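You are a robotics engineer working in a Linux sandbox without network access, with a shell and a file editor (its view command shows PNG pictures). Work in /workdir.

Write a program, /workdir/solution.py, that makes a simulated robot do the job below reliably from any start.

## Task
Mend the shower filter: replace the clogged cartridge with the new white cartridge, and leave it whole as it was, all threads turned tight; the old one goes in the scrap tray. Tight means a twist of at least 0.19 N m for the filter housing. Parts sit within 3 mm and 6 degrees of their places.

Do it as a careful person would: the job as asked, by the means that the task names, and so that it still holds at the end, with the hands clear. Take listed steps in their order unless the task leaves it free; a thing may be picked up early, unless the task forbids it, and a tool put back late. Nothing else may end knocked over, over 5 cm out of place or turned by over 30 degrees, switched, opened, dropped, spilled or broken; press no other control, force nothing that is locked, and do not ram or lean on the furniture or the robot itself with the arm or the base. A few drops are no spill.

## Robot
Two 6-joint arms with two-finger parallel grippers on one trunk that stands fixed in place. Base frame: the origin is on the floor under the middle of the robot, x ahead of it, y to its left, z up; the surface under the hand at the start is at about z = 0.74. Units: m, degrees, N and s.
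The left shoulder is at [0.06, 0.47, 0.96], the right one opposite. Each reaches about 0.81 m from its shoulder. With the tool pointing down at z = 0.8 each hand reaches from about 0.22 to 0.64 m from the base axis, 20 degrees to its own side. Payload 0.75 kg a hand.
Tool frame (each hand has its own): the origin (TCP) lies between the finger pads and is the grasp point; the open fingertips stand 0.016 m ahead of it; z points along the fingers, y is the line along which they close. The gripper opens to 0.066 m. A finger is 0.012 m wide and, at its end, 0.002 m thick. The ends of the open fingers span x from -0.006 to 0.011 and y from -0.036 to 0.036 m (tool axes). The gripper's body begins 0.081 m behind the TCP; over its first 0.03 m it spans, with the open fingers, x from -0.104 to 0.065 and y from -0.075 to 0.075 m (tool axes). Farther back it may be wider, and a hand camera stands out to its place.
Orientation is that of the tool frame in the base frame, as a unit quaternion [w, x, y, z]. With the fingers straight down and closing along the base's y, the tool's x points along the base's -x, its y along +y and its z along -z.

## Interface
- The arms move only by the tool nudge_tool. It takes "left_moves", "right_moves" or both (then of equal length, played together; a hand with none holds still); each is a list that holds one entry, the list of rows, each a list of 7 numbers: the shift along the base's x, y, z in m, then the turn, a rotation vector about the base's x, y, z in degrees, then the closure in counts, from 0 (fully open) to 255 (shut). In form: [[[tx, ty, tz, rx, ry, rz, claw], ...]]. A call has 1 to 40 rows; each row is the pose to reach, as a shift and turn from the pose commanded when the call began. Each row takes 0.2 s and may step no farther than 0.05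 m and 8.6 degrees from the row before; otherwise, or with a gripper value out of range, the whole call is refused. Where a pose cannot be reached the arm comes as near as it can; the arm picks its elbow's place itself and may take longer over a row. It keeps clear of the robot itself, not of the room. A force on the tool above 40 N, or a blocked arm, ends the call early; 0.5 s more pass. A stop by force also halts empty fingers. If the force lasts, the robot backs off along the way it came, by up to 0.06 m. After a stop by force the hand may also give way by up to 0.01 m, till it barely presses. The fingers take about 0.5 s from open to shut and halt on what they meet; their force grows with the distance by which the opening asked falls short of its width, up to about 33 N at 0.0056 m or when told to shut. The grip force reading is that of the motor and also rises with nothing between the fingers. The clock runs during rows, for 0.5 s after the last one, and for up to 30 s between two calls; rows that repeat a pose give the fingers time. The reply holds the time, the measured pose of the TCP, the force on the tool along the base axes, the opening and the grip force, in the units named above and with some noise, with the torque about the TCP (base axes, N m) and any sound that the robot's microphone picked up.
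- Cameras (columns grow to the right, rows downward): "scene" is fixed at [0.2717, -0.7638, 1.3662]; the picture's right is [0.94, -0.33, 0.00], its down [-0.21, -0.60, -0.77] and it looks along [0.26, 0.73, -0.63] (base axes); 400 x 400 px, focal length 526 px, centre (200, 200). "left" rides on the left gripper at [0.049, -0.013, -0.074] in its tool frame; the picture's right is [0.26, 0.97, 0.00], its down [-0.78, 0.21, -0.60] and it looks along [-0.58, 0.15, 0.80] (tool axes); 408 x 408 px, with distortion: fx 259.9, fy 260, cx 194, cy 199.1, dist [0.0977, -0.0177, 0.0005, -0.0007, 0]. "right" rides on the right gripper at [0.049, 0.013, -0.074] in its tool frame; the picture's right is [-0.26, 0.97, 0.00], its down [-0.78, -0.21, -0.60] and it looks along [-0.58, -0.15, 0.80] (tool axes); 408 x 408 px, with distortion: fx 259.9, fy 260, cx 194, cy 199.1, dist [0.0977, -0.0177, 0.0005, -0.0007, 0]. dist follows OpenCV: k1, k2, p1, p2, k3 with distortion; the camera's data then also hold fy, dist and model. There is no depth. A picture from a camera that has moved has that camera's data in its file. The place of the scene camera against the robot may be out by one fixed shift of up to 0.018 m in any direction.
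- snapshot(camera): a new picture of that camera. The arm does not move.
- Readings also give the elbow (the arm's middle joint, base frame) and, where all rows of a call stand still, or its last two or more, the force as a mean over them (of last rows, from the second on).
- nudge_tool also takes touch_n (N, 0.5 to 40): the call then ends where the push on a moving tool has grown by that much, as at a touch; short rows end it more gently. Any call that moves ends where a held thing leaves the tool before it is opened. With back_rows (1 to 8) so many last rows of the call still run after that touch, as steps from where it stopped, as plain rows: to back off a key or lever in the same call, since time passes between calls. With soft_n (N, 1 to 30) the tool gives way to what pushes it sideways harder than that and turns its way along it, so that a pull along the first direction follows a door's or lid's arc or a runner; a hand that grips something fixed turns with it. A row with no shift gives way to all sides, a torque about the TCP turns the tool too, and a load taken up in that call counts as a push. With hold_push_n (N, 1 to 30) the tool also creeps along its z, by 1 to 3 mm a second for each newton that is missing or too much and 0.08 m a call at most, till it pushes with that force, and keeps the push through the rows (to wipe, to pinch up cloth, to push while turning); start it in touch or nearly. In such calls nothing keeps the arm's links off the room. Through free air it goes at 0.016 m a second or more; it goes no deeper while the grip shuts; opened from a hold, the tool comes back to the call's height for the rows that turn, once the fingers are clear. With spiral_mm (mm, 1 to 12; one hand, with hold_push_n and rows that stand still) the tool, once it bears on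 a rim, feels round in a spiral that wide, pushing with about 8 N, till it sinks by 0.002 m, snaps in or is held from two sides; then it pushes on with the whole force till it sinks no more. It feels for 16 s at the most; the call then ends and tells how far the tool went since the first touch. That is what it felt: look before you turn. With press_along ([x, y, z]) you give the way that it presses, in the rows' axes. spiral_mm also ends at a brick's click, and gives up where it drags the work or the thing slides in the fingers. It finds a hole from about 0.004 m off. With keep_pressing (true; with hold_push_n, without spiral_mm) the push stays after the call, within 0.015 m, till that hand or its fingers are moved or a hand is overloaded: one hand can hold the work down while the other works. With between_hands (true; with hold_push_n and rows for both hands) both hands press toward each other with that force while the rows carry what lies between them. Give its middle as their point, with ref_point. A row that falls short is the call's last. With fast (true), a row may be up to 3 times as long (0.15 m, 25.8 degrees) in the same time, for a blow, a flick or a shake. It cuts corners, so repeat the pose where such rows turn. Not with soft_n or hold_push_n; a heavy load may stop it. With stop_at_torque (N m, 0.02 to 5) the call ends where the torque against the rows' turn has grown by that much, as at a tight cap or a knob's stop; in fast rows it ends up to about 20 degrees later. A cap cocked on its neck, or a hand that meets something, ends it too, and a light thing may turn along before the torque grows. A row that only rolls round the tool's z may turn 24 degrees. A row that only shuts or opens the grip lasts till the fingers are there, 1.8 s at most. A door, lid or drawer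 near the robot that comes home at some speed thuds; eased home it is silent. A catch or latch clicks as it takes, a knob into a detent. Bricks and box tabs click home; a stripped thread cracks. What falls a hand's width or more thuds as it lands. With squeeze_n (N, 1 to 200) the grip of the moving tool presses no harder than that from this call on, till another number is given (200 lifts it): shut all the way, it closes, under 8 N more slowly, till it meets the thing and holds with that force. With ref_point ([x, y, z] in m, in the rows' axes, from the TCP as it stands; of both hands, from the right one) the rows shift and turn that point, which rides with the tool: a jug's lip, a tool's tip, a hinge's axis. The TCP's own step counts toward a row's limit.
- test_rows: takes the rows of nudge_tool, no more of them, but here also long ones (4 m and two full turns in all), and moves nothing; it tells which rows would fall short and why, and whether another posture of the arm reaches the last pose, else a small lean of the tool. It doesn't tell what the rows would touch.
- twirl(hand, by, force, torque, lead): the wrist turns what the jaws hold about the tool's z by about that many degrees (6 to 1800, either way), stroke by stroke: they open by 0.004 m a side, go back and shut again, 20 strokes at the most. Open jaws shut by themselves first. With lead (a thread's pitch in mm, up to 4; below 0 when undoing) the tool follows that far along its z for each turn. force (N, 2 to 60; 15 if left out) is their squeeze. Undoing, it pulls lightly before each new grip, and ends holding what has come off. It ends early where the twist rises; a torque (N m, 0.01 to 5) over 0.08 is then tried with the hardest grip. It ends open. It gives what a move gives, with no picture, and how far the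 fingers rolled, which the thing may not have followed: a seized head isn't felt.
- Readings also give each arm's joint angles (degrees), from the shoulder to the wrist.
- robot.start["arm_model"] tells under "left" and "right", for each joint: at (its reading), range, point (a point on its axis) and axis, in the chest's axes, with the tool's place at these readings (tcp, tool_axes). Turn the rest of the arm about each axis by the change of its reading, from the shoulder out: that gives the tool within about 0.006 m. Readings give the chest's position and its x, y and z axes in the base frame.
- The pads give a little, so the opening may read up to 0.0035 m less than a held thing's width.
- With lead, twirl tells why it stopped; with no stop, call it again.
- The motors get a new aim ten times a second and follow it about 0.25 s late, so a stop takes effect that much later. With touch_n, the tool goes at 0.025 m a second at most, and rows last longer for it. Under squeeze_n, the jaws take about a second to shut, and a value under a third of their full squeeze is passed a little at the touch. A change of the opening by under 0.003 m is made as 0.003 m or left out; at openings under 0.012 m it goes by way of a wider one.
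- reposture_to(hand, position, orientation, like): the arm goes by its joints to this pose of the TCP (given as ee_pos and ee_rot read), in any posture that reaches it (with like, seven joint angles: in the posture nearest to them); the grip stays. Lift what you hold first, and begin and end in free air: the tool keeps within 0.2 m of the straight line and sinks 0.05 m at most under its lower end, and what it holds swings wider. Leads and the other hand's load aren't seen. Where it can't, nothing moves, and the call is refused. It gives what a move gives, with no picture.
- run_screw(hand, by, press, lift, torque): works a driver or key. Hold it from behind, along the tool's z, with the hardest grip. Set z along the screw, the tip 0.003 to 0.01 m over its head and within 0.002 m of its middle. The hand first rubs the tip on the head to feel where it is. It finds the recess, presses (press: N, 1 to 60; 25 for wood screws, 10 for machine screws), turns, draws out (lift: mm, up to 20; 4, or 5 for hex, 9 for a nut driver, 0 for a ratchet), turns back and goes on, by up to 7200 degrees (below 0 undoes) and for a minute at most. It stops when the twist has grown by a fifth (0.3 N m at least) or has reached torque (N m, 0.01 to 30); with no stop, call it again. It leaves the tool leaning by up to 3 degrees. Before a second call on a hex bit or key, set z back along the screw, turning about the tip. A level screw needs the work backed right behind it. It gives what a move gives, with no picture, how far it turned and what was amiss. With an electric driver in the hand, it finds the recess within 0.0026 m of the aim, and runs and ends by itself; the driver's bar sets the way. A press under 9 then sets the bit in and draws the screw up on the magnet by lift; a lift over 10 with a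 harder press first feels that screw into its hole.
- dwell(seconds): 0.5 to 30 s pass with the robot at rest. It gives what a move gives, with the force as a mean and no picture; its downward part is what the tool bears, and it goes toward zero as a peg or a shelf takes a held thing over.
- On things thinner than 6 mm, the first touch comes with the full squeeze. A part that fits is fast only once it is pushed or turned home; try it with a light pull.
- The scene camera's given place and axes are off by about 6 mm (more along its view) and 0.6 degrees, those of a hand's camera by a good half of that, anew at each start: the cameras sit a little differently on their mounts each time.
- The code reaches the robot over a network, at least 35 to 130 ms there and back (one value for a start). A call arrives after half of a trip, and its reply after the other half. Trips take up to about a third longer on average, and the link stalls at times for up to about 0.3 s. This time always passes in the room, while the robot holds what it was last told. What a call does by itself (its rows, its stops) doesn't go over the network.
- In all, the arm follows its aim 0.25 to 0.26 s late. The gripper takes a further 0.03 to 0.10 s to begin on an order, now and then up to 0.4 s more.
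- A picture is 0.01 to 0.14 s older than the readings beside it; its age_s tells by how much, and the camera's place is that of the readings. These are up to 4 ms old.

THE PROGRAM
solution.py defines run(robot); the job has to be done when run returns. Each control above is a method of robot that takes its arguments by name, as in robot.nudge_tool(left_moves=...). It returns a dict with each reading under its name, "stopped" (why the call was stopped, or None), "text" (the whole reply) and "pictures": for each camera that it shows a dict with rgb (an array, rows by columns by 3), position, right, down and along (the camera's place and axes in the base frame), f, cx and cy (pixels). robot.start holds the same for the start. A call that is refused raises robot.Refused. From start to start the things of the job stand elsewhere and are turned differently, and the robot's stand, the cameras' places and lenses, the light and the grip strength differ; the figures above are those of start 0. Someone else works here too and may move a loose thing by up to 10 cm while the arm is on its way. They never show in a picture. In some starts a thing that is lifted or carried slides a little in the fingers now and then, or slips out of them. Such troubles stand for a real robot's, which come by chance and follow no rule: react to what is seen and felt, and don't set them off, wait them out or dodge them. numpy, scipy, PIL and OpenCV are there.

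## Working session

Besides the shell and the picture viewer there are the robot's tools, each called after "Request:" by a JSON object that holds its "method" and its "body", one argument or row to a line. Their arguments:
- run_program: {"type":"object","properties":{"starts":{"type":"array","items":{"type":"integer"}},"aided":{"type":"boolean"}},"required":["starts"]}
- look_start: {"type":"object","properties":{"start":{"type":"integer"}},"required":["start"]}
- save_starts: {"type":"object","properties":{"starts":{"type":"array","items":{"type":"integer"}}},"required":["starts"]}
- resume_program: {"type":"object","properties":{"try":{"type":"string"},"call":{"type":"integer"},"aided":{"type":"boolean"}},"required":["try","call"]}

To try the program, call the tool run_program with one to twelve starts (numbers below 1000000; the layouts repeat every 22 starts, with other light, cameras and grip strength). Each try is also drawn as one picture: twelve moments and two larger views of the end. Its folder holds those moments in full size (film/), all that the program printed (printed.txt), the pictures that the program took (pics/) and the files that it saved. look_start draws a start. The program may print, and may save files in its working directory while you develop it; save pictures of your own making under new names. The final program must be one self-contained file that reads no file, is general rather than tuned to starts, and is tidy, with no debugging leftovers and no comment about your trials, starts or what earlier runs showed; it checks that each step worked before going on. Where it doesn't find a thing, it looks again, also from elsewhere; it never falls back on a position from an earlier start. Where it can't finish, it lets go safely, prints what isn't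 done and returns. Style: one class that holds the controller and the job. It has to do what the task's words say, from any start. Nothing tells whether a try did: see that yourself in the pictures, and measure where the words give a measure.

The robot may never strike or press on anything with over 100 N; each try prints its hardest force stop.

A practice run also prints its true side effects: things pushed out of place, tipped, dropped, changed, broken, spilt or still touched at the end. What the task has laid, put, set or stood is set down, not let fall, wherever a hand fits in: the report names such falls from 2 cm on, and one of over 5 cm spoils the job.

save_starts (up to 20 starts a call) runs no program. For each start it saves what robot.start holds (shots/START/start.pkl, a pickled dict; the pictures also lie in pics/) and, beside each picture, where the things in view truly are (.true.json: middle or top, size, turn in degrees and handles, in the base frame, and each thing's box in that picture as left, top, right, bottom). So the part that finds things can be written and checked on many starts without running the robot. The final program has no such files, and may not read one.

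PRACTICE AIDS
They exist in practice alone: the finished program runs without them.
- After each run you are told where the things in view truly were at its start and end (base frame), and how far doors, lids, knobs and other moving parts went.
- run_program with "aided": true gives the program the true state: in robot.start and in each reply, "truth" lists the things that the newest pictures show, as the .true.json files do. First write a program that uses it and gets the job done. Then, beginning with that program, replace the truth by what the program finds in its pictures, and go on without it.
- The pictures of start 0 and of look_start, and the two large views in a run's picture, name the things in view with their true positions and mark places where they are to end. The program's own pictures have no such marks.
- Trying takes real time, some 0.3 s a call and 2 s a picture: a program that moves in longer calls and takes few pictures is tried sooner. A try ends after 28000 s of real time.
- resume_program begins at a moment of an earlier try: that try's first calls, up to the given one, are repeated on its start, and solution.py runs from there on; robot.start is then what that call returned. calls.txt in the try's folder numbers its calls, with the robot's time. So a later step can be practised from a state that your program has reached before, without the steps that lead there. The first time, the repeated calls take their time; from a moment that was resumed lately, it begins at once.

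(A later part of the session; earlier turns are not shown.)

```bash
cd /workdir/dev; cat p_head.py
```

```text
"""Mends a shower filter: swaps its clogged cartridge for the new one and closes it tight.

Each arm first calibrates its joints and camera on the printed leaflet. The right hand then takes
the filter apart and puts it together again; it keeps the loose head from turning by pressing it
onto the table. The left hand carries the clogged cartridge on to the scrap tray.
"""
from collections import namedtuple
from contextlib import suppress
from itertools import product

import cv2
import numpy as np
from scipy.ndimage import binary_opening, distance_transform_edt, gaussian_filter1d, label
from scipy.spatial import KDTree
from scipy.spatial.transform import Rotation

DEG = np.pi / 180
UP = np.array([0.0, 0.0, 1.0])
DOWN = np.diag([-1.0, 1.0, -1.0])

# The arms: friction play and stiffness of the six joints, and the wrist's reach.
HANDS = ("left", "right")
JOINTS = [0, 1, 3, 4, 5, 6]
PLAY = np.array([0.15, 0.75, 0.45, 0.17, 0.17, 0.2]) * DEG
STIFFNESS = np.array([43.0, 265.0, 227.0, 78.0, 37.0, 10.4])
MOST_SAG, LEAST_ELBOW = 4.0 * DEG, 22.0 * DEG
ARM_LENGTH, REACH, HAND_LENGTH, ROLL = 0.606, 0.586, 0.2, 140.0
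OPEN, SHUT = 0, 255
REST = {"left": [0.33, 0.33, 1.03], "right": [0.36, -0.42, 1.03]}

# The hand, in the tool frame: fingertip corners, one finger's outline, and boxes that hold one half of it.
FINGER_CORNERS = np.array([[0.00775, 0.033, 0.0145], [0.00775, -0.033, 0.0145]])
FINGER = np.array([[x, y, 0.016] for x in (-0.005, 0.009) for y in (0.033, 0.036)]
                  + [[x, y, -0.045] for x in (-0.024, 0.026) for y in (0.032, 0.072)])
HAND_BOXES = np.array([[[-0.012, 0.031, -0.02], [0.016, 0.045, 0.016]],
                       [[-0.03, 0.031, -0.081], [0.03, 0.07, -0.02]],
                       [[0.025, 0.0, -0.1], [0.07, 0.045, -0.06]],
                       [[-0.104, 0.0, -0.25], [0.065, 0.075, -0.081]]])

# Expected errors of the camera's seat (shift, turn) and of the six joints' readings.
ERROR_SCALE = np.r_[0.003, 0.003, 0.006, np.array([0.35, 0.35, 0.35, 2.0, 0.4, 0.4, 3.0, 3.0, 3.0]) * DEG]

# Poses from which the table is looked over: x, y, z, yaw and two leans.
SWEEP = {
    "left": [(0.40, 0.30, 1.03, -30, 0, 12), (0.44, 0.20, 0.97, -70, -8, -14), (0.31, 0.16, 0.96, -35, 10, -22),
             (0.34, 0.14, 1.05, -10, 0, 20), (0.42, 0.08, 1.02, -40, 0, -18), (0.36, 0.02, 0.96, -45, -10, 0),
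             (0.31, 0.03, 1.0, 0, 6, -14), (0.32, -0.04, 0.98, -25, -8, -22)],
    "right": [(0.36, -0.50, 1.05, 0, 0, 18), (0.36, -0.44, 1.04, 40, 0, 0), (0.43, -0.34, 0.96, 60, 10, -8),
              (0.31, -0.30, 0.96, 10, -10, -20), (0.35, -0.28, 1.05, 10, 0, 22), (0.42, -0.22, 1.03, 20, 0, -18),
              (0.34, -0.16, 0.96, 35, 10, 2), (0.40, -0.10, 1.02, -20, -8, -4), (0.32, -0.08, 1.04, 10, 0, 18),
              (0.30, -0.02, 0.98, -10, 8, -20)],
}
SWEEP_SHIFTS = (0.0, 0.04, 0.08)
WORK_AREA, TRAY_AREA = np.array([0.5, -0.22]), np.array([0.5, 0.15])

# The parts: radii of the top's rim and hole, height, width, and how far below the top they are held.
Shape = namedtuple("Shape", "rim hole height width depth")
CARTRIDGE = Shape(0.0238, 0.0065, 0.025, 0.047, 0.002)
SHAPES = {"white": CARTRIDGE, "black": CARTRIDGE, "green": CARTRIDGE, "clogged": CARTRIDGE,
          "housing": Shape(0.0234, 0.0, 0.103, 0.058, 0.028), "rod": Shape(0.0054, 0.0037, 0.123, 0.011, 0.0),
          "filter": Shape(0.0234, 0.0, 0.133, 0.058, 0.028)}
TABLE, TRAY_FLOOR, TRAY_RIM, TRAY_STEP = 0.74, 0.004, 0.015, 0.003
SEAT_HEIGHT, CLOSED_HEIGHT = 0.042, 0.133
THREAD_TRAVEL, THREAD_ANGLE, FREE_ANGLE = 0.005, 900.0, 1050.0
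CLEARANCE = 0.03

# Coloured marks that tell how a thing lies: their height, and their places along and across it.
MARKS = {"brass": (0.015, [[0.0455, 0.0], [-0.0455, 0.0]]),
         "housing": (0.03, [[0.044, 0.027], [0.044, -0.027], [-0.051, 0.015], [-0.051, -0.015]]),
         **dict.fromkeys(("black", "green", "clogged"),
                         (0.0235, [[along, across] for along in (-0.01, 0.01) for across in (-0.021, 0.021)]))}

# Pitches of the fingers, the likelier first; the one at which a fallen part is gripped to be stood up.
PITCHES = (0, 10, 18, -10, 25, -18, 32, -25, 40, -32)
RIGHTING = 50

# Forces (N) that tell of a touch and that hold the head down; torques (N m) aimed at and accepted.
TOUCH, PRESS = 8.0, 20.0
TIGHT, TIGHT_ENOUGH = 0.46, 0.36


def turn(rotvec):
    return Rotation.from_rotvec(rotvec).as_matrix()


def rotvec(matrix):
    return Rotation.from_matrix(matrix).as_rotvec()


def attitude(yaw, lean=(0.0, 0.0)):
    """Tool axes: fingers down, leaned about the base's x and y, then turned by yaw."""
    return turn(UP * yaw * DEG) @ turn([lean[0] * DEG, lean[1] * DEG, 0.0]) @ DOWN


def apart(first, second):
    """Distance as seen from above."""
    return np.linalg.norm(np.asarray(first)[..., :2] - np.asarray(second)[..., :2], axis=-1)


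def at_height(place, height):
    return np.r_[place[:2], height]


def wrap(angle, period=360.0):
    return (angle + period / 2) % period - period / 2


def likeness(name, colours):
    """How well colours, taken against the table's, suit a thing: 0 to 1."""
    grey = np.maximum(colours.mean(axis=-1), 0.05)
    red, green, blue = np.moveaxis(colours, -1, 0) / grey
    neutral = np.clip(1.5 - np.ptp(colours, axis=-1) / grey / 0.2, 0, 1)
    return np.nan_to_num(np.clip({
        "housing": (blue - red) / 0.3,
        "green": (green - np.maximum(red, blue)) / 0.15,
        "clogged": np.minimum(np.minimum(red - green, green - blue) / 0.1, (0.65 - red + green) / 0.15),
        "black": neutral * np.minimum((1.0 - grey) / 0.3, 1),
        "white": neutral * np.minimum((grey - 0.65) / 0.35, 1),
        "table": neutral * np.minimum((grey - 0.6) / 0.2, 1),
        "tray": np.minimum(red - green - 0.4, red - 2 * green + blue - 0.3) / 0.3,
        "brass": np.minimum((green - blue - 0.3) / 0.2, (red - green) / 0.1),
    }[name], 0, 1))


def largest(mask):
    """The largest connected patch of a mask."""
    labels, count = label(mask)
    return labels == 1 + np.bincount(labels.ravel(), minlength=count + 2)[1:].argmax()


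def filled_hull(shape, cells):
    """A mask of the convex hull of some (row, column) cells."""
    mask = np.zeros(shape, np.uint8)
    if len(cells):
        cv2.fillConvexPoly(mask, cv2.convexHull(np.int32(cells)[:, ::-1].copy()), 1)
    return mask > 0


def robust_fit(misses, scale, noise, rounds=12):
    """Gauss-Newton from zero with a prior of the given scale; far outliers count little."""
    x = np.zeros(len(scale))
    for _ in range(rounds):
        miss = misses(x * scale)
        slope = np.transpose([(misses((x + 1e-3 * unit) * scale) - miss) / 1e-3 for unit in np.eye(len(x))])
        weight = 1 / (1 + (miss / max(noise, 2.5 * np.median(np.abs(miss)))) ** 2) / noise ** 2
        step = np.linalg.solve(slope.T @ (weight[:, None] * slope) + np.eye(len(x)), slope.T @ (weight * miss) + x)
        x = x - step / max(1.0, np.abs(step).max() / 1.5)
    return x * scale, np.median(np.abs(miss))


class FilterMender:
    """The controller and the job.

    A setback that can be made good raises InterruptedError; one that ends the job, RuntimeError.
    """

    def __init__(self, robot):
        self.robot = robot
        self.fatal = RuntimeError, ValueError, robot.Refused
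        self.reading = robot.start
        self.model = robot.start["arm_model"]
        self.chest = np.array(robot.start["chest position"])
        self.shoulder = {hand: self.chest + self.model[hand]["point"][1] for hand in HANDS}
        self.offsets = {hand: np.zeros(6) for hand in HANDS}
        self.mount = {hand: np.zeros(6) for hand in HANDS}
        self.sag = {hand: np.zeros(6) for hand in HANDS}
        self.lead = {hand: np.zeros(6) for hand in HANDS}
        self.claw = {hand: OPEN for hand in HANDS}
        self.command = {hand: self.read_pose(hand) for hand in HANDS}
        self.aim, self.table_colour = {}, {}
        for hand in HANDS:
            self.reaim(hand)
        self.push = 0.0
        self.table = TABLE
        self.tops = {}
        self.mounted = [None, None, None, "housing"]
        self.order = []
        self.unscrewed = 0.0
        self.held, self.pitch, self.dropped = None, 0, None
        self.leaflet = np.zeros((0, 3))
        self.tray = self.tray_depths = self.spots = self.spot_costs = None
        self.origin = self.heading = self.closed = None

    # Kinematics

    def chain(self, hand, angles):
        """Joint points, joint axes, TCP and tool axes for six joint angles."""
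        model = self.model[hand]
        spin, shift, points, axes = np.eye(3), self.chest, [], []
        for joint, angle in zip(JOINTS, angles):
            axis = np.array(model["axis"][joint]) / np.linalg.norm(model["axis"][joint])
            point = np.array(model["point"][joint])
            points.append(spin @ point + shift)
            axes.append(spin @ axis)
            step = turn(axis * (angle - model["at"][joint] * DEG))
            shift = shift + spin @ (point - step @ point)
            spin = spin @ step
        tool = Rotation.from_matrix(np.transpose(model["tool_axes"])).as_matrix()
        return np.array(points), np.array(axes), spin @ model["tcp"] + shift, spin @ tool

    def solve(self, hand, position, axes, angles):
        """Joint angles near the given ones that put the tool at a pose."""
        for _ in range(40):
            points, joint_axes, tcp, tool = self.chain(hand, angles)
            error = np.r_[position - tcp, 0.3 * rotvec(axes @ tool.T)]
            if np.abs(error).max() < 1e-5:
                break
            jacobian = np.r_[np.cross(joint_axes, tcp - points).T, 0.3 * joint_axes.T]
            step = np.linalg.solve(jacobian.T @ jacobian + 1e-5 * np.eye(6), jacobian.T @ error)
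            angles = angles + step / max(1.0, np.abs(step).max() / 0.3)
            angles[2] = max(angles[2], LEAST_ELBOW)
        return angles

    def read_pose(self, hand):
        w, x, y, z = self.reading[hand + "_ee_rot"]
        return np.array(self.reading[hand + "_ee_pos"]), Rotation.from_quat([x, y, z, w]).as_matrix()

    def read_angles(self, hand):
        coarse = np.array(self.reading[hand + "_joint angles"])[JOINTS] * DEG
        return self.solve(hand, *self.read_pose(hand), coarse)

    def pose(self, hand):
        """Where the tool truly is."""
        return self.chain(hand, self.read_angles(hand) + self.offsets[hand])[2:]

    def bearing(self, hand, place):
        """The direction from the shoulder to a place, in degrees."""
        x, y = place[:2] - self.shoulder[hand][:2]
        return np.arctan2(y, x) / DEG

    def reaches(self, hand, position, yaw, lean):
        """Whether the wrist gets there; below the shoulder, that joint's stop shortens the reach."""
        wrist = position - HAND_LENGTH * attitude(yaw, lean)[:, 2] - self.shoulder[hand]
        return np.linalg.norm(wrist) <= REACH + 0.3 * min(wrist[2], 0)

    def wrist_bend(self, hand, position, yaw, lean):
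        """The sine of the angle by which the hand hangs below the forearm's line; near zero the wrist flips."""
        along = attitude(yaw, lean)[:, 2]
        wrist = position - HAND_LENGTH * along - self.shoulder[hand]
        level = np.linalg.norm(wrist[:2])
        slope = np.arctan2(wrist[2], level) - np.arccos(min(np.linalg.norm(wrist) / ARM_LENGTH, 1.0))
        return np.sin(slope) * (along[:2] @ wrist[:2]) / level - np.cos(slope) * along[2]

    def lean_for(self, hand, position, yaw, pitch):
        """The fingers' lean at a position: the pitch, and as much more outward as it takes to get there."""
        outward = turn(UP * (self.bearing(hand, position) - yaw) * DEG)[:2, :2] @ [0, -1]
        leans = [[0, -pitch] + more * outward for more in range(0, 40, 3)]
        return next((lean for lean in leans if self.reaches(hand, position, yaw, lean)), leans[-1])

    # Motion

    def home(self, hand):
        """Sends the arm to its rest by an absolute pose, so that the commanded pose is known."""
        self.reading = self.robot.reposture_to(hand=hand, position=REST[hand], orientation=[0.0, 0.0, 1.0, 0.0],
                                               like=self.reading[hand + "_joint angles"])
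        self.command[hand] = np.array(REST[hand]), DOWN
        self.sag[hand] = self.read_angles(hand) - self.solve(hand, *self.command[hand], self.read_angles(hand))
        self.reaim(hand)

    def reaim(self, hand):
        """Makes the tool's present pose the aim."""
        position, axes = self.pose(hand)
        bearing = self.bearing(hand, position)
        yaw = bearing + wrap(np.arctan2(-axes[0, 1], axes[1, 1]) / DEG - bearing)
        self.aim[hand] = np.r_[position, yaw, rotvec(turn(-UP * yaw * DEG) @ axes @ DOWN)[:2] / DEG]

    def nudge(self, hand, rows):
        self.reading = self.robot.nudge_tool(**{hand + "_moves": [rows]})
        if self.reading["stopped"] or "out of reach" in self.reading["text"]:
            self.command[hand], self.push = self.read_pose(hand), 0.0
            self.reaim(hand)
            raise InterruptedError(self.reading["stopped"] or f"the {hand} hand fell short of its aim")

    def send(self, hand, postures):
        """Plays commanded joint postures as rows."""
        poses = []
        last_position, last_axes = self.command[hand]
        for angles in postures:
            position, axes = self.chain(hand, angles)[2:]
            shift, spin = position - last_position, rotvec(axes @ last_axes.T)
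            count = int(max(np.linalg.norm(shift) / 0.045, np.linalg.norm(spin) / (8.2 * DEG))) + 1
            poses += [(last_position + shift * k / count, turn(spin * k / count) @ last_axes)
                      for k in range(1, count + 1)]
            last_position, last_axes = position, axes
        while poses:
            origin, frame = self.command[hand]
            rows = []
            for position, axes in poses[:40]:
                spin = rotvec(axes @ frame.T) / DEG
                if np.linalg.norm(spin) > 170:
                    break
                rows.append([*map(float, position - origin), *map(float, spin), self.claw[hand]])
            self.nudge(hand, rows)
            self.command[hand], poses = poses[len(rows) - 1], poses[len(rows):]

    def posture(self, hand, aim, near):
        """Joint readings at which the tool truly is at aim (x, y, z, yaw, two leans)."""
        offsets = self.offsets[hand]
        return self.solve(hand, aim[:3], attitude(aim[3], aim[4:]), near + offsets) - offsets

    def bias(self, hand, angles):
        """What a command must add to the joints to make up for their sag and to bear down with the push."""
        points, axes, tcp, _ = self.chain(hand, angles + self.offsets[hand])
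        return -self.push * np.cross(axes, tcp - points)[:, 2] / STIFFNESS - self.sag[hand]

    def learn_sag(self, hand, commanded):
        error = self.read_angles(hand) - commanded
        self.sag[hand] = np.clip(self.sag[hand], error - PLAY, error + PLAY).clip(-MOST_SAG, MOST_SAG)

    def move(self, hand, position=None, yaw=None, lean=None, speed=0.15, free=True):
        """Moves the tool on a straight line, leading each joint by its friction while it is in free air."""
        start = self.aim[hand]
        goal = np.r_[start[:3] if position is None else position, start[3] if yaw is None else yaw,
                     start[4:] if lean is None else lean]
        span = goal - start
        count = int(max(np.linalg.norm(span[:3]) / speed, np.linalg.norm(span[3:]) / 38.0) / 0.2) + 1
        shares = np.r_[0.4, np.arange(1, count)] / count if count > 2 else np.arange(1, count) / count
        angles = self.posture(hand, start, self.read_angles(hand))
        postures = []
        for share in [*shares, 1 - 0.35 / count, 1.0]:
            following = self.posture(hand, start + share * span, angles)
            step, angles = following - angles, following
            moving = np.abs(step) > 0.01 * DEG
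            self.lead[hand] = np.where(moving, np.sign(step) * PLAY, self.lead[hand]) * free
            postures.append(angles + self.lead[hand] + self.bias(hand, angles))
        self.aim[hand] = goal
        sag = self.sag[hand]
        self.send(hand, postures)
        if free:
            self.learn_sag(hand, postures[-1])
        return sag

    def settle(self, hand, sideways=0.0007, upright=0.002):
        """Creeps the joints onto the aim and slackens them there."""
        aim = self.aim[hand]
        goal = self.posture(hand, aim, self.read_angles(hand))
        for attempt in range(12):
            position, axes = self.pose(hand)
            askew = 0.1 * np.linalg.norm(rotvec(axes @ attitude(aim[3], aim[4:]).T)[:2])
            if max(max(apart(position, aim), askew) / sideways, abs(position[2] - aim[2]) / upright) < 1 + attempt / 12:
                break
            slack = goal - self.sag[hand]
            led = slack + PLAY * np.clip((goal - self.read_angles(hand)) / (0.1 * DEG), -1, 1)
            self.send(hand, [led, led, slack])
            self.lead[hand] = np.zeros(6)
            self.learn_sag(hand, led)

    def hold(self, hand, rows=1):
        """Rests at the aim with slack joints and the present push."""
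        angles = self.posture(hand, self.aim[hand], self.read_angles(hand))
        self.lead[hand] = np.zeros(6)
        self.send(hand, [angles + self.bias(hand, angles)] * rows)

    def relax(self, hand):
        """Takes all strain out of the arm where it is."""
        self.push = 0.0
        for _ in range(2):
            self.aim[hand][:3] = self.pose(hand)[0]
            self.hold(hand, 2)

    def press(self, hand, force):
        """Bears down on what the hand holds until the arm reads about that force."""
        self.aim[hand][:3] = self.pose(hand)[0]
        self.push = max(self.push, 0.75 * force)
        for _ in range(4):
            self.hold(hand, 3)
            short = force - self.reading[hand + "_contact_force"][2]
            if short < 2 or self.push > force + 12:
                break
            self.push += min(short, 7.0)

    def twisting(self, hand):
        """The torque with which the hand turns clockwise, from the motors and from the roll joint's lag."""
        angles = self.read_angles(hand)
        lag = self.solve(hand, *self.command[hand], angles)[5] - angles[5]
        axis = self.chain(hand, angles)[1][5]
        return (self.reading[hand + "_ft_torque"][2] - STIFFNESS[5] * lag * axis[2]) / 2

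    def lower(self, hand, height, step=0.005):
        """Goes down step by step to a height; tells whether something bore the tool before that."""
        while self.aim[hand][2] > height + 1e-6:
            sag = self.move(hand, at_height(self.aim[hand], max(height, self.aim[hand][2] - step)), speed=0.04)
            bearing = self.reading[hand + "_contact_force"][2]
            if bearing > TOUCH / 2:
                self.sag[hand] = sag
            if bearing > TOUCH:
                return True
        return False

    def grip(self, hand, claw):
        self.claw[hand] = claw
        self.nudge(hand, [[0.0] * 6 + [claw]])

    # Cameras

    def look(self, hand):
        """A picture of the hand's camera, with the arm's joints as they stood."""
        self.hold(hand)
        return self.frame(hand, self.robot.snapshot(camera=hand)["pictures"][hand])

    def frame(self, hand, picture):
        points, axes, tcp, tool = self.chain(hand, self.read_angles(hand))
        basis = np.transpose([picture["right"], picture["down"], picture["along"]])
        return {
            "hand": hand, "rgb": picture["rgb"], "joints": (points, axes), "tool": (tcp, tool),
            "soft": cv2.GaussianBlur(picture["rgb"].astype(np.float32), (0, 0), 0.7),
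            "centre": np.array(picture["position"]), "basis": Rotation.from_matrix(basis).as_matrix(),
            "lens": np.array([[picture["f"], 0, picture["cx"]],
                              [0, picture.get("fy", picture["f"]), picture["cy"]], [0, 0, 1.0]]),
            "dist": np.array(picture.get("dist", np.zeros(5)), float),
        }

    def sweep(self, hand, shift=0.0):
        """Pictures of the whole table, shifted toward the hand's own side."""
        self.move(hand, at_height(self.aim[hand], max(self.aim[hand][2], 0.92)))
        views = []
        for x, y, z, yaw, *lean in SWEEP[hand]:
            self.move(hand, [x, y + shift * np.sign(self.shoulder[hand][1]), z], yaw, lean)
            views.append(self.look(hand))
        return views

    def camera(self, view, offsets=None, mount=None):
        """The true centre and axes of the camera that took a view."""
        offsets = self.offsets[view["hand"]] if offsets is None else offsets
        mount = self.mount[view["hand"]] if mount is None else mount
        centre, basis = view["centre"] + view["basis"] @ mount[:3], view["basis"] @ turn(mount[3:])
        points, axes = view["joints"]
        for point, step in zip(points[::-1], turn(axes * offsets[:, None])[::-1]):
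            centre, basis = point + step @ (centre - point), step @ basis
        return centre, basis

    @staticmethod
    def to_pixels(view, local):
        x, y = (local[..., :2] / np.maximum(local[..., 2:], 1e-3)).T
        k1, k2, p1, p2, k3 = view["dist"]
        r2 = np.minimum(x * x + y * y, 3.0)
        gain = 1 + r2 * (k1 + r2 * (k2 + r2 * k3))
        u = x * gain + 2 * p1 * x * y + p2 * (r2 + 2 * x * x)
        v = y * gain + p1 * (r2 + 2 * y * y) + 2 * p2 * x * y
        lens = view["lens"]
        return np.array([u * lens[0, 0] + lens[0, 2], v * lens[1, 1] + lens[1, 2]]).T

    @staticmethod
    def to_rays(view, pixels):
        flat = cv2.undistortPoints(np.array(pixels, float).reshape(-1, 1, 2), view["lens"], view["dist"])
        return np.c_[flat[:, 0], np.ones(len(flat))]

    def project(self, view, points):
        centre, basis = self.camera(view)
        return self.to_pixels(view, (points - centre) @ basis)

    def sample(self, view, image, points):
        """An image's values where points of the room appear in a view; NaN outside the picture."""
        pixels = self.project(view, points.reshape(-1, 3)).reshape(*points.shape[:2], 2).clip(-9, 999)
        return cv2.remap(image, pixels.astype(np.float32), None, cv2.INTER_LINEAR, borderValue=(np.nan,) * 4)

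    # Calibration

    @staticmethod
    def backdrop(views):
        """Each pixel at its brightest: only the fingers stay dark."""
        greys = [cv2.GaussianBlur(cv2.cvtColor(view["rgb"], cv2.COLOR_RGB2GRAY), (0, 0), 0.8) for view in views]
        return np.sort(greys, axis=0)[-3:].mean(axis=0).astype(np.float32)

    def match(self, views):
        """Follows printed detail through the views; gives (view, track, ray) per sighting."""
        backdrop = self.backdrop(views)
        clear = cv2.erode((backdrop > 0.55 * np.percentile(backdrop, 75)).astype(np.uint8), np.ones((9, 9)))
        sift, matcher, found = cv2.SIFT_create(1200, contrastThreshold=0.02), cv2.BFMatcher(), []
        for view in views:
            grey = cv2.resize(cv2.cvtColor(view["rgb"], cv2.COLOR_RGB2GRAY), None, fx=2, fy=2,
                              interpolation=cv2.INTER_CUBIC)
            keys, marks = sift.detectAndCompute(grey, cv2.resize(clear * 255, None, fx=2, fy=2))
            pixels = np.array([key.pt for key in keys]).reshape(-1, 2) / 2 - 0.375
            found.append((self.to_rays(view, pixels), marks) if len(keys) > 12 else None)
        parent = {}

        def root(node):
            while parent.setdefault(node, node) != node:
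                node = parent[node]
            return node

        usable = [index for index, entry in enumerate(found) if entry]
        for i in usable:
            for j in usable[:usable.index(i)]:
                pairs = [(a.queryIdx, a.trainIdx) for a, b in matcher.knnMatch(found[i][1], found[j][1], k=2)
                         if a.distance < 0.7 * b.distance]
                if len(pairs) < 12:
                    continue
                first, second = np.transpose(pairs)
                _, agree = cv2.findHomography(found[i][0][first, :2], found[j][0][second, :2], cv2.RANSAC, 0.003)
                if agree is not None and agree.sum() >= 12:
                    for a, b in np.array(pairs)[agree.ravel() > 0]:
                        parent[root((i, a))] = root((j, b))
        tracks = {}
        for node in list(parent):
            tracks.setdefault(root(node), []).append(node)
        tracks = [track for track in tracks.values() if len({i for i, _ in track}) == len(track) >= 3]
        seen = [(i, number, found[i][0][k]) for number, track in enumerate(tracks) for i, k in track]
        return [np.array(column) for column in zip(*seen)]

    def triangulate(self, views, sightings, offsets, mount):
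        """The tracked points, and how far each sighting misses its point, in pixels."""
        index, track, rays = sightings
        centres, bases = map(np.array, zip(*(self.camera(view, offsets, mount) for view in views)))
        lines = np.einsum("nij,nj->ni", bases[index], rays / np.linalg.norm(rays, axis=1)[:, None])
        across = np.eye(3) - lines[:, :, None] * lines[:, None]
        left, right = np.zeros((track.max() + 1, 3, 3)), np.zeros((track.max() + 1, 3, 1))
        np.add.at(left, track, across)
        np.add.at(right, track, across @ centres[index][:, :, None])
        points = np.linalg.solve(left + 1e-9 * np.eye(3), right)[:, :, 0]
        local = np.einsum("nji,nj->ni", bases[index], points[track] - centres[index])
        return points, (local[:, :2] / local[:, 2:] - rays[:, :2]) * views[0]["lens"][0, 0]

    def nominal(self, views, points):
        """Points of the tool frame in the camera's frame, as the readings have it."""
        return np.mean([(view["tool"][0] + points @ view["tool"][1].T - view["centre"]) @ view["basis"]
                        for view in views], axis=0)

    def finger_corners(self, views):
        """Pixels of the two fingertip corners that lie nearest to the camera."""
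        backdrop = self.backdrop(views)
        fine = cv2.resize(backdrop, None, fx=4, fy=4, interpolation=cv2.INTER_CUBIC)
        corners = []
        for corner in FINGER_CORNERS:
            outward = [0.001, -0.001 * np.sign(corner[1]), 0.0004]
            guess, beyond = self.to_pixels(views[0], self.nominal(views, np.array([corner, corner + outward])))
            left, top = np.maximum(4 * (guess - 40), 0).astype(int)
            window = fine[top:top + 320, left:left + 320]
            dark = window < np.mean(np.percentile(window, [3, 70]))
            _, labels, stats, _ = cv2.connectedComponentsWithStats(dark.astype(np.uint8))
            pixels = np.argwhere(labels == 1 + stats[1:, cv2.CC_STAT_AREA].argmax())[:, ::-1]
            reach = pixels @ (beyond - guess) / np.linalg.norm(beyond - guess)
            corners.append((pixels[reach > reach.max() - 1.5].mean(axis=0) + [left, top] + 0.5) / 4 - 0.5)
        return np.array(corners)

    def calibrate(self, hand, views):
        """Fits the joints' offsets and the camera's seat; returns the tracked points, or None."""
        sightings = self.match(views)
        if not sightings or (np.bincount(sightings[0]) >= 15).sum() < 4:
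            return None
        corners, nominal = self.finger_corners(views), self.nominal(views, FINGER_CORNERS)

        def finger_misses(mount):
            return (self.to_pixels(views[0], (nominal - mount[:3]) @ turn(mount[3:])) - corners).ravel()

        mount, _ = robust_fit(finger_misses, ERROR_SCALE[:6], 0.5)
        guess = np.r_[mount, np.zeros(6)]

        def misses(change):
            errors = guess + change
            tracked = self.triangulate(views, sightings, errors[6:], errors[:6])[1].ravel()
            return np.r_[tracked, np.tile(finger_misses(errors[:6]), 2)]

        change, miss = robust_fit(misses, ERROR_SCALE, 0.6, rounds=18)
        if miss > 0.3:
            return None
        self.mount[hand], self.offsets[hand] = np.split(guess + change, 2)
        points, misfit = self.triangulate(views, sightings, self.offsets[hand], self.mount[hand])
        worst = np.zeros(len(points))
        np.maximum.at(worst, sightings[1], np.linalg.norm(misfit, axis=1))
        return points[worst < 1.0]
```

```bash
cd /workdir/dev; cat p_see.py
```

```text
    # Finding things

    def unhidden(self, view):
        """A view's colours against the table's, with NaN where the open fingers are."""
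        colours = view["soft"] / self.table_colour[view["hand"]]
        mount = self.mount[view["hand"]]
        for side in (1, -1):
            outline = self.to_pixels(view, (self.nominal([view], FINGER * [1, side, 1]) - mount[:3]) @ turn(mount[3:]))
            cv2.fillConvexPoly(colours, cv2.convexHull(np.int32(outline).copy()), (np.nan,) * 3)
        return colours

    def plan(self, views, centre, half, step):
        """The room from above at one height: a grid of points, and the colours that the views agree on."""
        across = np.arange(-half, half, step)
        grid = centre + np.stack(np.meshgrid(across, across, 0.0, indexing="ij"), axis=3)[:, :, 0]
        layers = np.sort([self.sample(view, self.unhidden(view), grid) for view in views], axis=0)
        count = np.isfinite(layers).sum(axis=0, keepdims=True)
        middles = np.maximum(np.concatenate([count - 1, count]) // 2, 0)
        return grid, np.take_along_axis(layers, middles, axis=0).mean(axis=0)

    def rim_edges(self, view, centre, radius, reach):
        """Per spoke of a level circle: how its edge shifts with x, y, z and radius, its miss, and a pixel's size."""
        angles = np.arange(0, 360, 5) * DEG
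        spokes = np.c_[np.cos(angles), np.sin(angles), 0 * angles]
        steps = np.linspace(-reach, reach, 41)
        colours = self.sample(view, view["soft"], centre + spokes[:, None] * (radius + steps)[:, None])
        slope = np.linalg.norm(np.gradient(colours, steps, axis=1), axis=2)
        slope = gaussian_filter1d(np.nan_to_num(slope), 2.0, axis=1)
        best = slope.argmax(axis=1).clip(1, 39)
        before, peak, after = (slope[np.arange(len(best)), best + k] for k in (-1, 0, 1))
        miss = steps[best] + reach / 40 * (before - after) / np.minimum(before + after - 2 * peak, -1e-6)
        sight = centre + spokes * radius - self.camera(view)[0]
        pixel = np.linalg.norm(sight, axis=1) / view["lens"][0, 0]
        good = np.isfinite(colours).all(axis=(1, 2)) & (peak >= np.maximum(before, after)) & (peak * pixel > 5)
        parallax = -(spokes * sight).sum(axis=1) / sight[:, 2]
        return np.c_[spokes[:, :2], parallax, np.ones(len(best)), miss, pixel][good]

    def fit_rim(self, views, centre, radius):
        """Refines a level circle on its edges; gives its centre and the share of it that fits."""
        scale, change = np.array([0.02, 0.02, 0.003, 0.0002]), np.zeros(4)
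        for width in np.array([1.0, 0.7, 0.5, 0.5]) * min(0.004, radius / 4):
            edges = np.concatenate([self.rim_edges(view, centre + change[:3], radius + change[3], width)
                                    for view in views])
            slope, miss, pixel = edges[:, :4], edges[:, 4] + edges[:, :4] @ change, edges[:, 5]
            for tolerance in (4.0, 2.0, 1.0, 0.7, 0.5, 0.5):
                weight = 0.25 / pixel ** 2 / (1 + ((miss - slope @ change) / (tolerance * pixel)) ** 2) ** 2
                change = np.linalg.solve(slope.T @ (weight[:, None] * slope) + np.diag(scale ** -2.0),
                                         slope.T @ (weight * miss))
        return centre + change[:3], (np.abs(miss - slope @ change) < pixel).sum() / (72 * len(views))

    def ring_scores(self, name, colours, step):
        """For each cell of a plan, how much it looks like the middle of a part's top."""
        shape = SHAPES[name]
        along, across = (np.nan_to_num(slope) for slope in np.gradient(colours, axis=(0, 1)))
        tensor = np.array([(a * b).sum(axis=2) for a, b in ((along, along), (along, across), (across, across))])
        tensor /= tensor[0] + tensor[2] + 0.04 ** 2
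        u, v = np.mgrid[-15:16, -15:16] * step
        distance = np.maximum(np.hypot(u, v), 1e-6)

        def mean(image, weights, factor=1.0):
            return cv2.filter2D(image, -1, weights * factor / weights.sum(), borderType=cv2.BORDER_CONSTANT)

        def ring(radius):
            band = np.exp(-((distance - radius) / (0.8 * step)) ** 2)
            return sum(mean(part, band, k / distance ** 2) for part, k in zip(tensor, (u * u, 2 * u * v, v * v)))

        face = (distance > shape.hole + step) & (distance < shape.rim - step)
        inside = ring(shape.hole) if shape.hole else 1 - ring(0.6 * shape.rim)
        tint = 1.0 if name in ("rod", self.held) else mean(likeness(name, colours), face)
        return ring(shape.rim) * (1 + inside) / 2 * tint

    def window(self, grid, near, half):
        """The cells of a plan that are near a place and clear of the leaflet's drawings."""
        clear = KDTree(self.leaflet).query(grid, distance_upper_bound=0.04)[0] > 0.03
        return clear & (np.abs(grid[..., :2] - near[:2]).max(axis=2) < half)

    def spot(self, name, views, places, half):
        """The middle of an upright part's top, if the views show it near one of the places and at that height."""
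        rim = SHAPES[name].rim
        best, best_score, step = None, 0.4, rim / 12
        self.score = 0, 0
        for near in np.reshape(places, (-1, 3)):
            grid, colours = self.plan(views, near, half + 16 * step, step)
            scores = self.ring_scores(name, colours, step) * self.window(grid, near, half)
            if scores.max() > 0.25:
                rough = grid[np.unravel_index(scores.argmax(), scores.shape)]
                top, share = self.fit_rim(views, rough, rim)
                self.score = max(self.score, (scores.max() * (0.5 + share), share))
                if scores.max() * (0.5 + share) > best_score:
                    best, best_score = top, scores.max() * (0.5 + share)
        return best

    def spot_marks(self, name, views, near, half, least=0.15):
        """The middle and heading at which a thing's marks best fit the views, or None."""
        (height, marks), step = MARKS[name], 0.0015
        plans = [self.plan([view], at_height(near, self.table + height), half + 0.06, step) for view in views]
        shown = np.sum([np.isfinite(colours[..., 0]) for _, colours in plans], axis=0)
        tint = np.sum([likeness(name, colours) for _, colours in plans], axis=0) / np.maximum(shown, min(len(views), 2))
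        tint = cv2.GaussianBlur(tint, (0, 0), 0.005 / step) ** (1 / len(marks))
        grid, best = plans[0][0], (0.0, None, None)
        window = self.window(grid, near, half)
        if name != "brass":
            window &= KDTree(self.spots[:, :2]).query(grid[..., :2], distance_upper_bound=0.03)[0] < 0.025
            window &= np.all([apart(grid, top) > 0.045 for other, top in self.tops.items()
                              if other != name and name not in self.mounted], axis=0)
        for heading in range(0, 360, 2):
            shifts = np.round(marks @ turn(UP * heading * DEG)[:2, :2].T / step).astype(int)
            scores = np.prod([np.roll(tint, -shift, (0, 1)) for shift in shifts], axis=0) * window
            if scores.max() > best[0]:
                best = scores.max(), grid[np.unravel_index(scores.argmax(), scores.shape)], heading
        self.score = best[0], 0
        return best[1:] if best[0] > least else None

    def tray_plan(self, views):
        """A plan of the tray's side of the table, at the height of its rim."""
        return self.plan(views, at_height(TRAY_AREA, TABLE + TRAY_RIM), 0.4, TRAY_STEP)

    def spot_tray(self, views):
        """Notes the red tray's outline and, for a cartridge's top, the place in its middle."""
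        grid, colours = self.tray_plan(views)
        red = largest(binary_opening(likeness("tray", colours) > 0.5))
        inside = filled_hull(red.shape, np.argwhere(red))
        self.tray_depths = TRAY_STEP * (distance_transform_edt(inside) - distance_transform_edt(~inside))
        if inside.any() and self.tray_depths.max() > 0.05:
            middle = grid[self.tray_depths > self.tray_depths.max() - 0.01].mean(axis=0)
            self.tray = at_height(middle, self.table + TRAY_FLOOR + CARTRIDGE.height)

    def check_tray(self, view, cartridge):
        """It is a setback if a view, past the cartridge, does not show the tray within its noted outline."""
        grid, colours = self.tray_plan([view])
        red, bare = (binary_opening(likeness(name, colours) > 0.5, np.ones((3, 3))) for name in ("tray", "table"))
        centre = self.camera(view)[0]
        sights = (grid - centre) / np.linalg.norm(grid - centre, axis=2, keepdims=True)
        past = np.linalg.norm(np.cross(sights, cartridge - centre), axis=2) > 0.035
        red &= apart(grid, self.tray) < 0.2
        fitting = red & (self.tray_depths > 0)
        stray = past & (red & (self.tray_depths < -0.015) | bare & (self.tray_depths > 0.015))
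        self.score = fitting.sum(), stray.sum()
        if fitting.sum() < 100 + 6 * stray.sum():
            self.tray = None
            raise InterruptedError("the scrap tray has moved")

    def note_leaflet(self, points):
        """Spreads points over the leaning sheet on which the tracked print lies."""
        points = points[(points[:, 2] > TABLE + 0.02) & (apart(points, self.chest) < 1.1)]
        on_sheet = np.abs(points[:, 0] - np.median(points[:, 0])) < 0.15
        for tolerance in (0.05, 0.03, 0.02, 0.02):
            middle = points[on_sheet].mean(axis=0)
            normal = np.linalg.svd(points[on_sheet] - middle, full_matrices=False)[2][2]
            on_sheet = np.abs((points - middle) @ normal) < tolerance
        level = np.cross(normal, UP) / np.linalg.norm(np.cross(normal, UP))
        rising = np.cross(level, normal) / np.cross(level, normal)[2]
        along = (points[on_sheet] - middle) @ level
        self.leaflet = np.array([middle + level * a + rising * (z - middle[2])
                                 for a in np.linspace(along.min() - 0.03, along.max() + 0.03, 20)
                                 for z in np.linspace(TABLE, TABLE + 0.27, 12)])

    def map_table(self, views):
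        """Notes places on the table, at a cost where they are near its edges, the tray or the leaflet."""
        step = 0.005
        grid, colours = self.plan(views, at_height(WORK_AREA, self.table), 0.5, step)
        bare = largest(binary_opening(likeness("table", colours) > 0.5, np.ones((5, 5))))
        known = np.any([apart(grid, top) < 0.17 for top in self.tops.values()], axis=0)
        whole = filled_hull(bare.shape, np.argwhere(bare))
        free = whole & (bare | known) & (likeness("tray", colours) < 0.5)
        behind = np.r_[self.leaflet, self.leaflet + [0.3, 0, 0]]
        free &= ~filled_hull(bare.shape, (behind - grid[0, 0])[:, :2] / step)
        room, inland = (distance_transform_edt(np.pad(mask, 1))[1:-1:2, 1:-1:2] * step for mask in (free, whole))
        costs = 2 * np.maximum(0.08 - room, 0) + 12 * np.maximum(0.16 - inland, 0) ** 2
        self.spots, self.spot_costs = grid[::2, ::2][room > 0.045], costs[room > 0.045]

    # Planning

    def obstacles(self, name, place):
        """Balls (x, y, z, radius) that cover what is in the way of handling a part at a place."""
        balls = [[*point, 0.015] for point in self.leaflet]
        handled = self.tops["rod"] if name == "filter" else place
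        for other, top in self.tops.items():
            if other != name and apart(top, handled) > 0.03:
                radius = SHAPES[other].width / 2 + 0.003
                heights = np.arange(top[2] - radius / 2, top[2] - SHAPES[other].height, -0.012)
                balls += [[*top[:2], z, radius] for z in heights]
                if other == "rod":
                    balls.append([*top[:2], self.table, 0.055])
        return np.array([ball for ball in balls if apart(ball, place) < 0.3]).reshape(-1, 4)

    @staticmethod
    def room(balls, tcp, yaw, pitch):
        """The gap between the open hand and the nearest ball, as far as it matters."""
        local = ((balls[:, :3] - tcp) @ attitude(yaw, (0, -pitch)))[:, None]
        local[..., 1] = np.abs(local[..., 1])
        gaps = np.linalg.norm(local - np.clip(local, HAND_BOXES[:, 0], HAND_BOXES[:, 1]), axis=2) - balls[:, 3:]
        return gaps.min(initial=0.025)

    def stance(self, hand, name, top, pitch, liking=None):
        """The yaw at which the hand reaches a part with the most room round it, or None."""
        tcp = top - UP * SHAPES[name].depth
        above = at_height(top, self.table + 0.225) if name == "housing" else top + 0.05 * UP
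        bearing = self.bearing(hand, top)
        balls = self.obstacles(name, top)
        best, best_score = None, -np.inf
        for yaw in bearing + np.arange(-ROLL - 10, ROLL + 11, 10):
            within = all(self.reaches(hand, position, yaw, (0, -pitch)) for position in (tcp, above))
            if not within or self.wrist_bend(hand, tcp, yaw, (0, -pitch)) < 0.12:
                continue
            room = self.room(balls, tcp, yaw, pitch)
            score = room - 5e-5 * abs(yaw - bearing if liking is None else wrap(yaw - liking, 180))
            if room > 0.004 and score > best_score:
                best, best_score = yaw, score
        return best

    def cross_grip(self, hand, name, middle, heading, along, flip, pitch):
        """A grip across a lying part: the room that the hand has there, then its place, yaw and pitch."""
        tcp = middle + along * turn(UP * heading * DEG)[:, 0]
        roll = wrap(heading + flip - self.bearing(hand, tcp))
        yaw = self.bearing(hand, tcp) + roll
        if pitch:
            fits = 60 <= abs(roll) <= ROLL and self.reaches(hand, tcp + 0.07 * UP, yaw, (0, -pitch))
        else:
            fits = abs(roll) <= ROLL and np.linalg.norm(self.lean_for(hand, tcp, yaw, 0)) < 13
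        return self.room(self.obstacles(name, tcp), tcp, yaw, pitch) if fits else -np.inf, tcp, yaw, pitch

    def righting_grip(self, hand, name, middle, heading):
        """The place, yaw and pitch at which to grip a lying part to stand it up there, or None."""
        shape = SHAPES[name]
        along, raised = shape.depth - shape.height / 2, at_height(middle, self.table + shape.height - shape.depth)
        room, *grip = self.cross_grip(hand, name, middle, heading, along, 0, RIGHTING)
        room = min(room, self.cross_grip(hand, name, raised, heading, along, 0, RIGHTING - 90)[0])
        return grip if room > 0.004 else None

    def least_pitch(self, hand, name, *tops):
        """How far the fingers must lean to hold a part at all these places, or None."""
        for pitch in PITCHES:
            if all(self.stance(hand, name, top, pitch) is not None for top in tops):
                return pitch
        return None

    def free_place(self, name, cost, suits, avoid=()):
        """The cheapest place on the table for a part's top that is clear of all else and suits."""
        places = self.spots
        costs = cost(places) + self.spot_costs
        others = [(other, top) for other, top in self.tops.items() if other != name and other not in self.mounted]
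        for other, top in [*others, *avoid]:
            if (name, other) != ("filter", "rod"):
                tall = max(SHAPES[name].height, SHAPES[other].height) > 0.05
                least, roomy = (0.105, 0.19) if tall else (0.075, 0.135)
                gap = apart(places, top)
                costs = np.where(gap > least, costs + 20 * np.maximum(roomy - gap, 0) ** 2, np.inf)
        tops = places[np.argsort(costs)[:np.isfinite(costs).sum()]] + UP * SHAPES[name].height
        return next((top for top in tops if suits(top)), None)

    def handover(self):
        """A place that both hands reach."""
        def cost(places):
            return 2 * np.maximum(*(apart(places, self.shoulder[hand]) for hand in HANDS))

        def suits(top):
            return all(self.least_pitch(hand, "clogged", top) is not None for hand in HANDS)

        return self.free_place("clogged", cost, suits)

    def parking(self, name, hand="right", pitches=(0,)):
        """A place at which a part is out of the way and the hand gets at it with each of the pitches."""
        def cost(places):
            stretch = np.maximum(apart(places, self.shoulder[hand]) - 0.47, 0)
            return apart(places, self.tops["rod"]) / 4 + 35 * stretch ** 2

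        def suits(top):
            return all(self.stance(hand, name, top, pitch) is not None for pitch in pitches)

        passing = self.handover() if "clogged" not in self.order else None
        for avoid in ([] if passing is None else [("housing", passing)]), []:
            top = self.free_place(name, cost, suits, avoid)
            if top is not None:
                return top
        raise RuntimeError(f"there is no room on the table for the {name} part")

    def workplace(self):
        """The nearest place for the filter at which the right hand can lift the housing off upright."""
        def cost(places):
            return apart(places, self.tops["rod"]) + 9 * np.maximum(apart(places, self.shoulder["right"]) - 0.52, 0)

        def suits(top):
            passed = apart(np.linspace(self.tops["rod"], top, 20), self.tops["white"]).min()
            return passed > 0.08 and self.stance("right", "filter", top, 0) is not None

        return self.free_place("filter", cost, suits)
```

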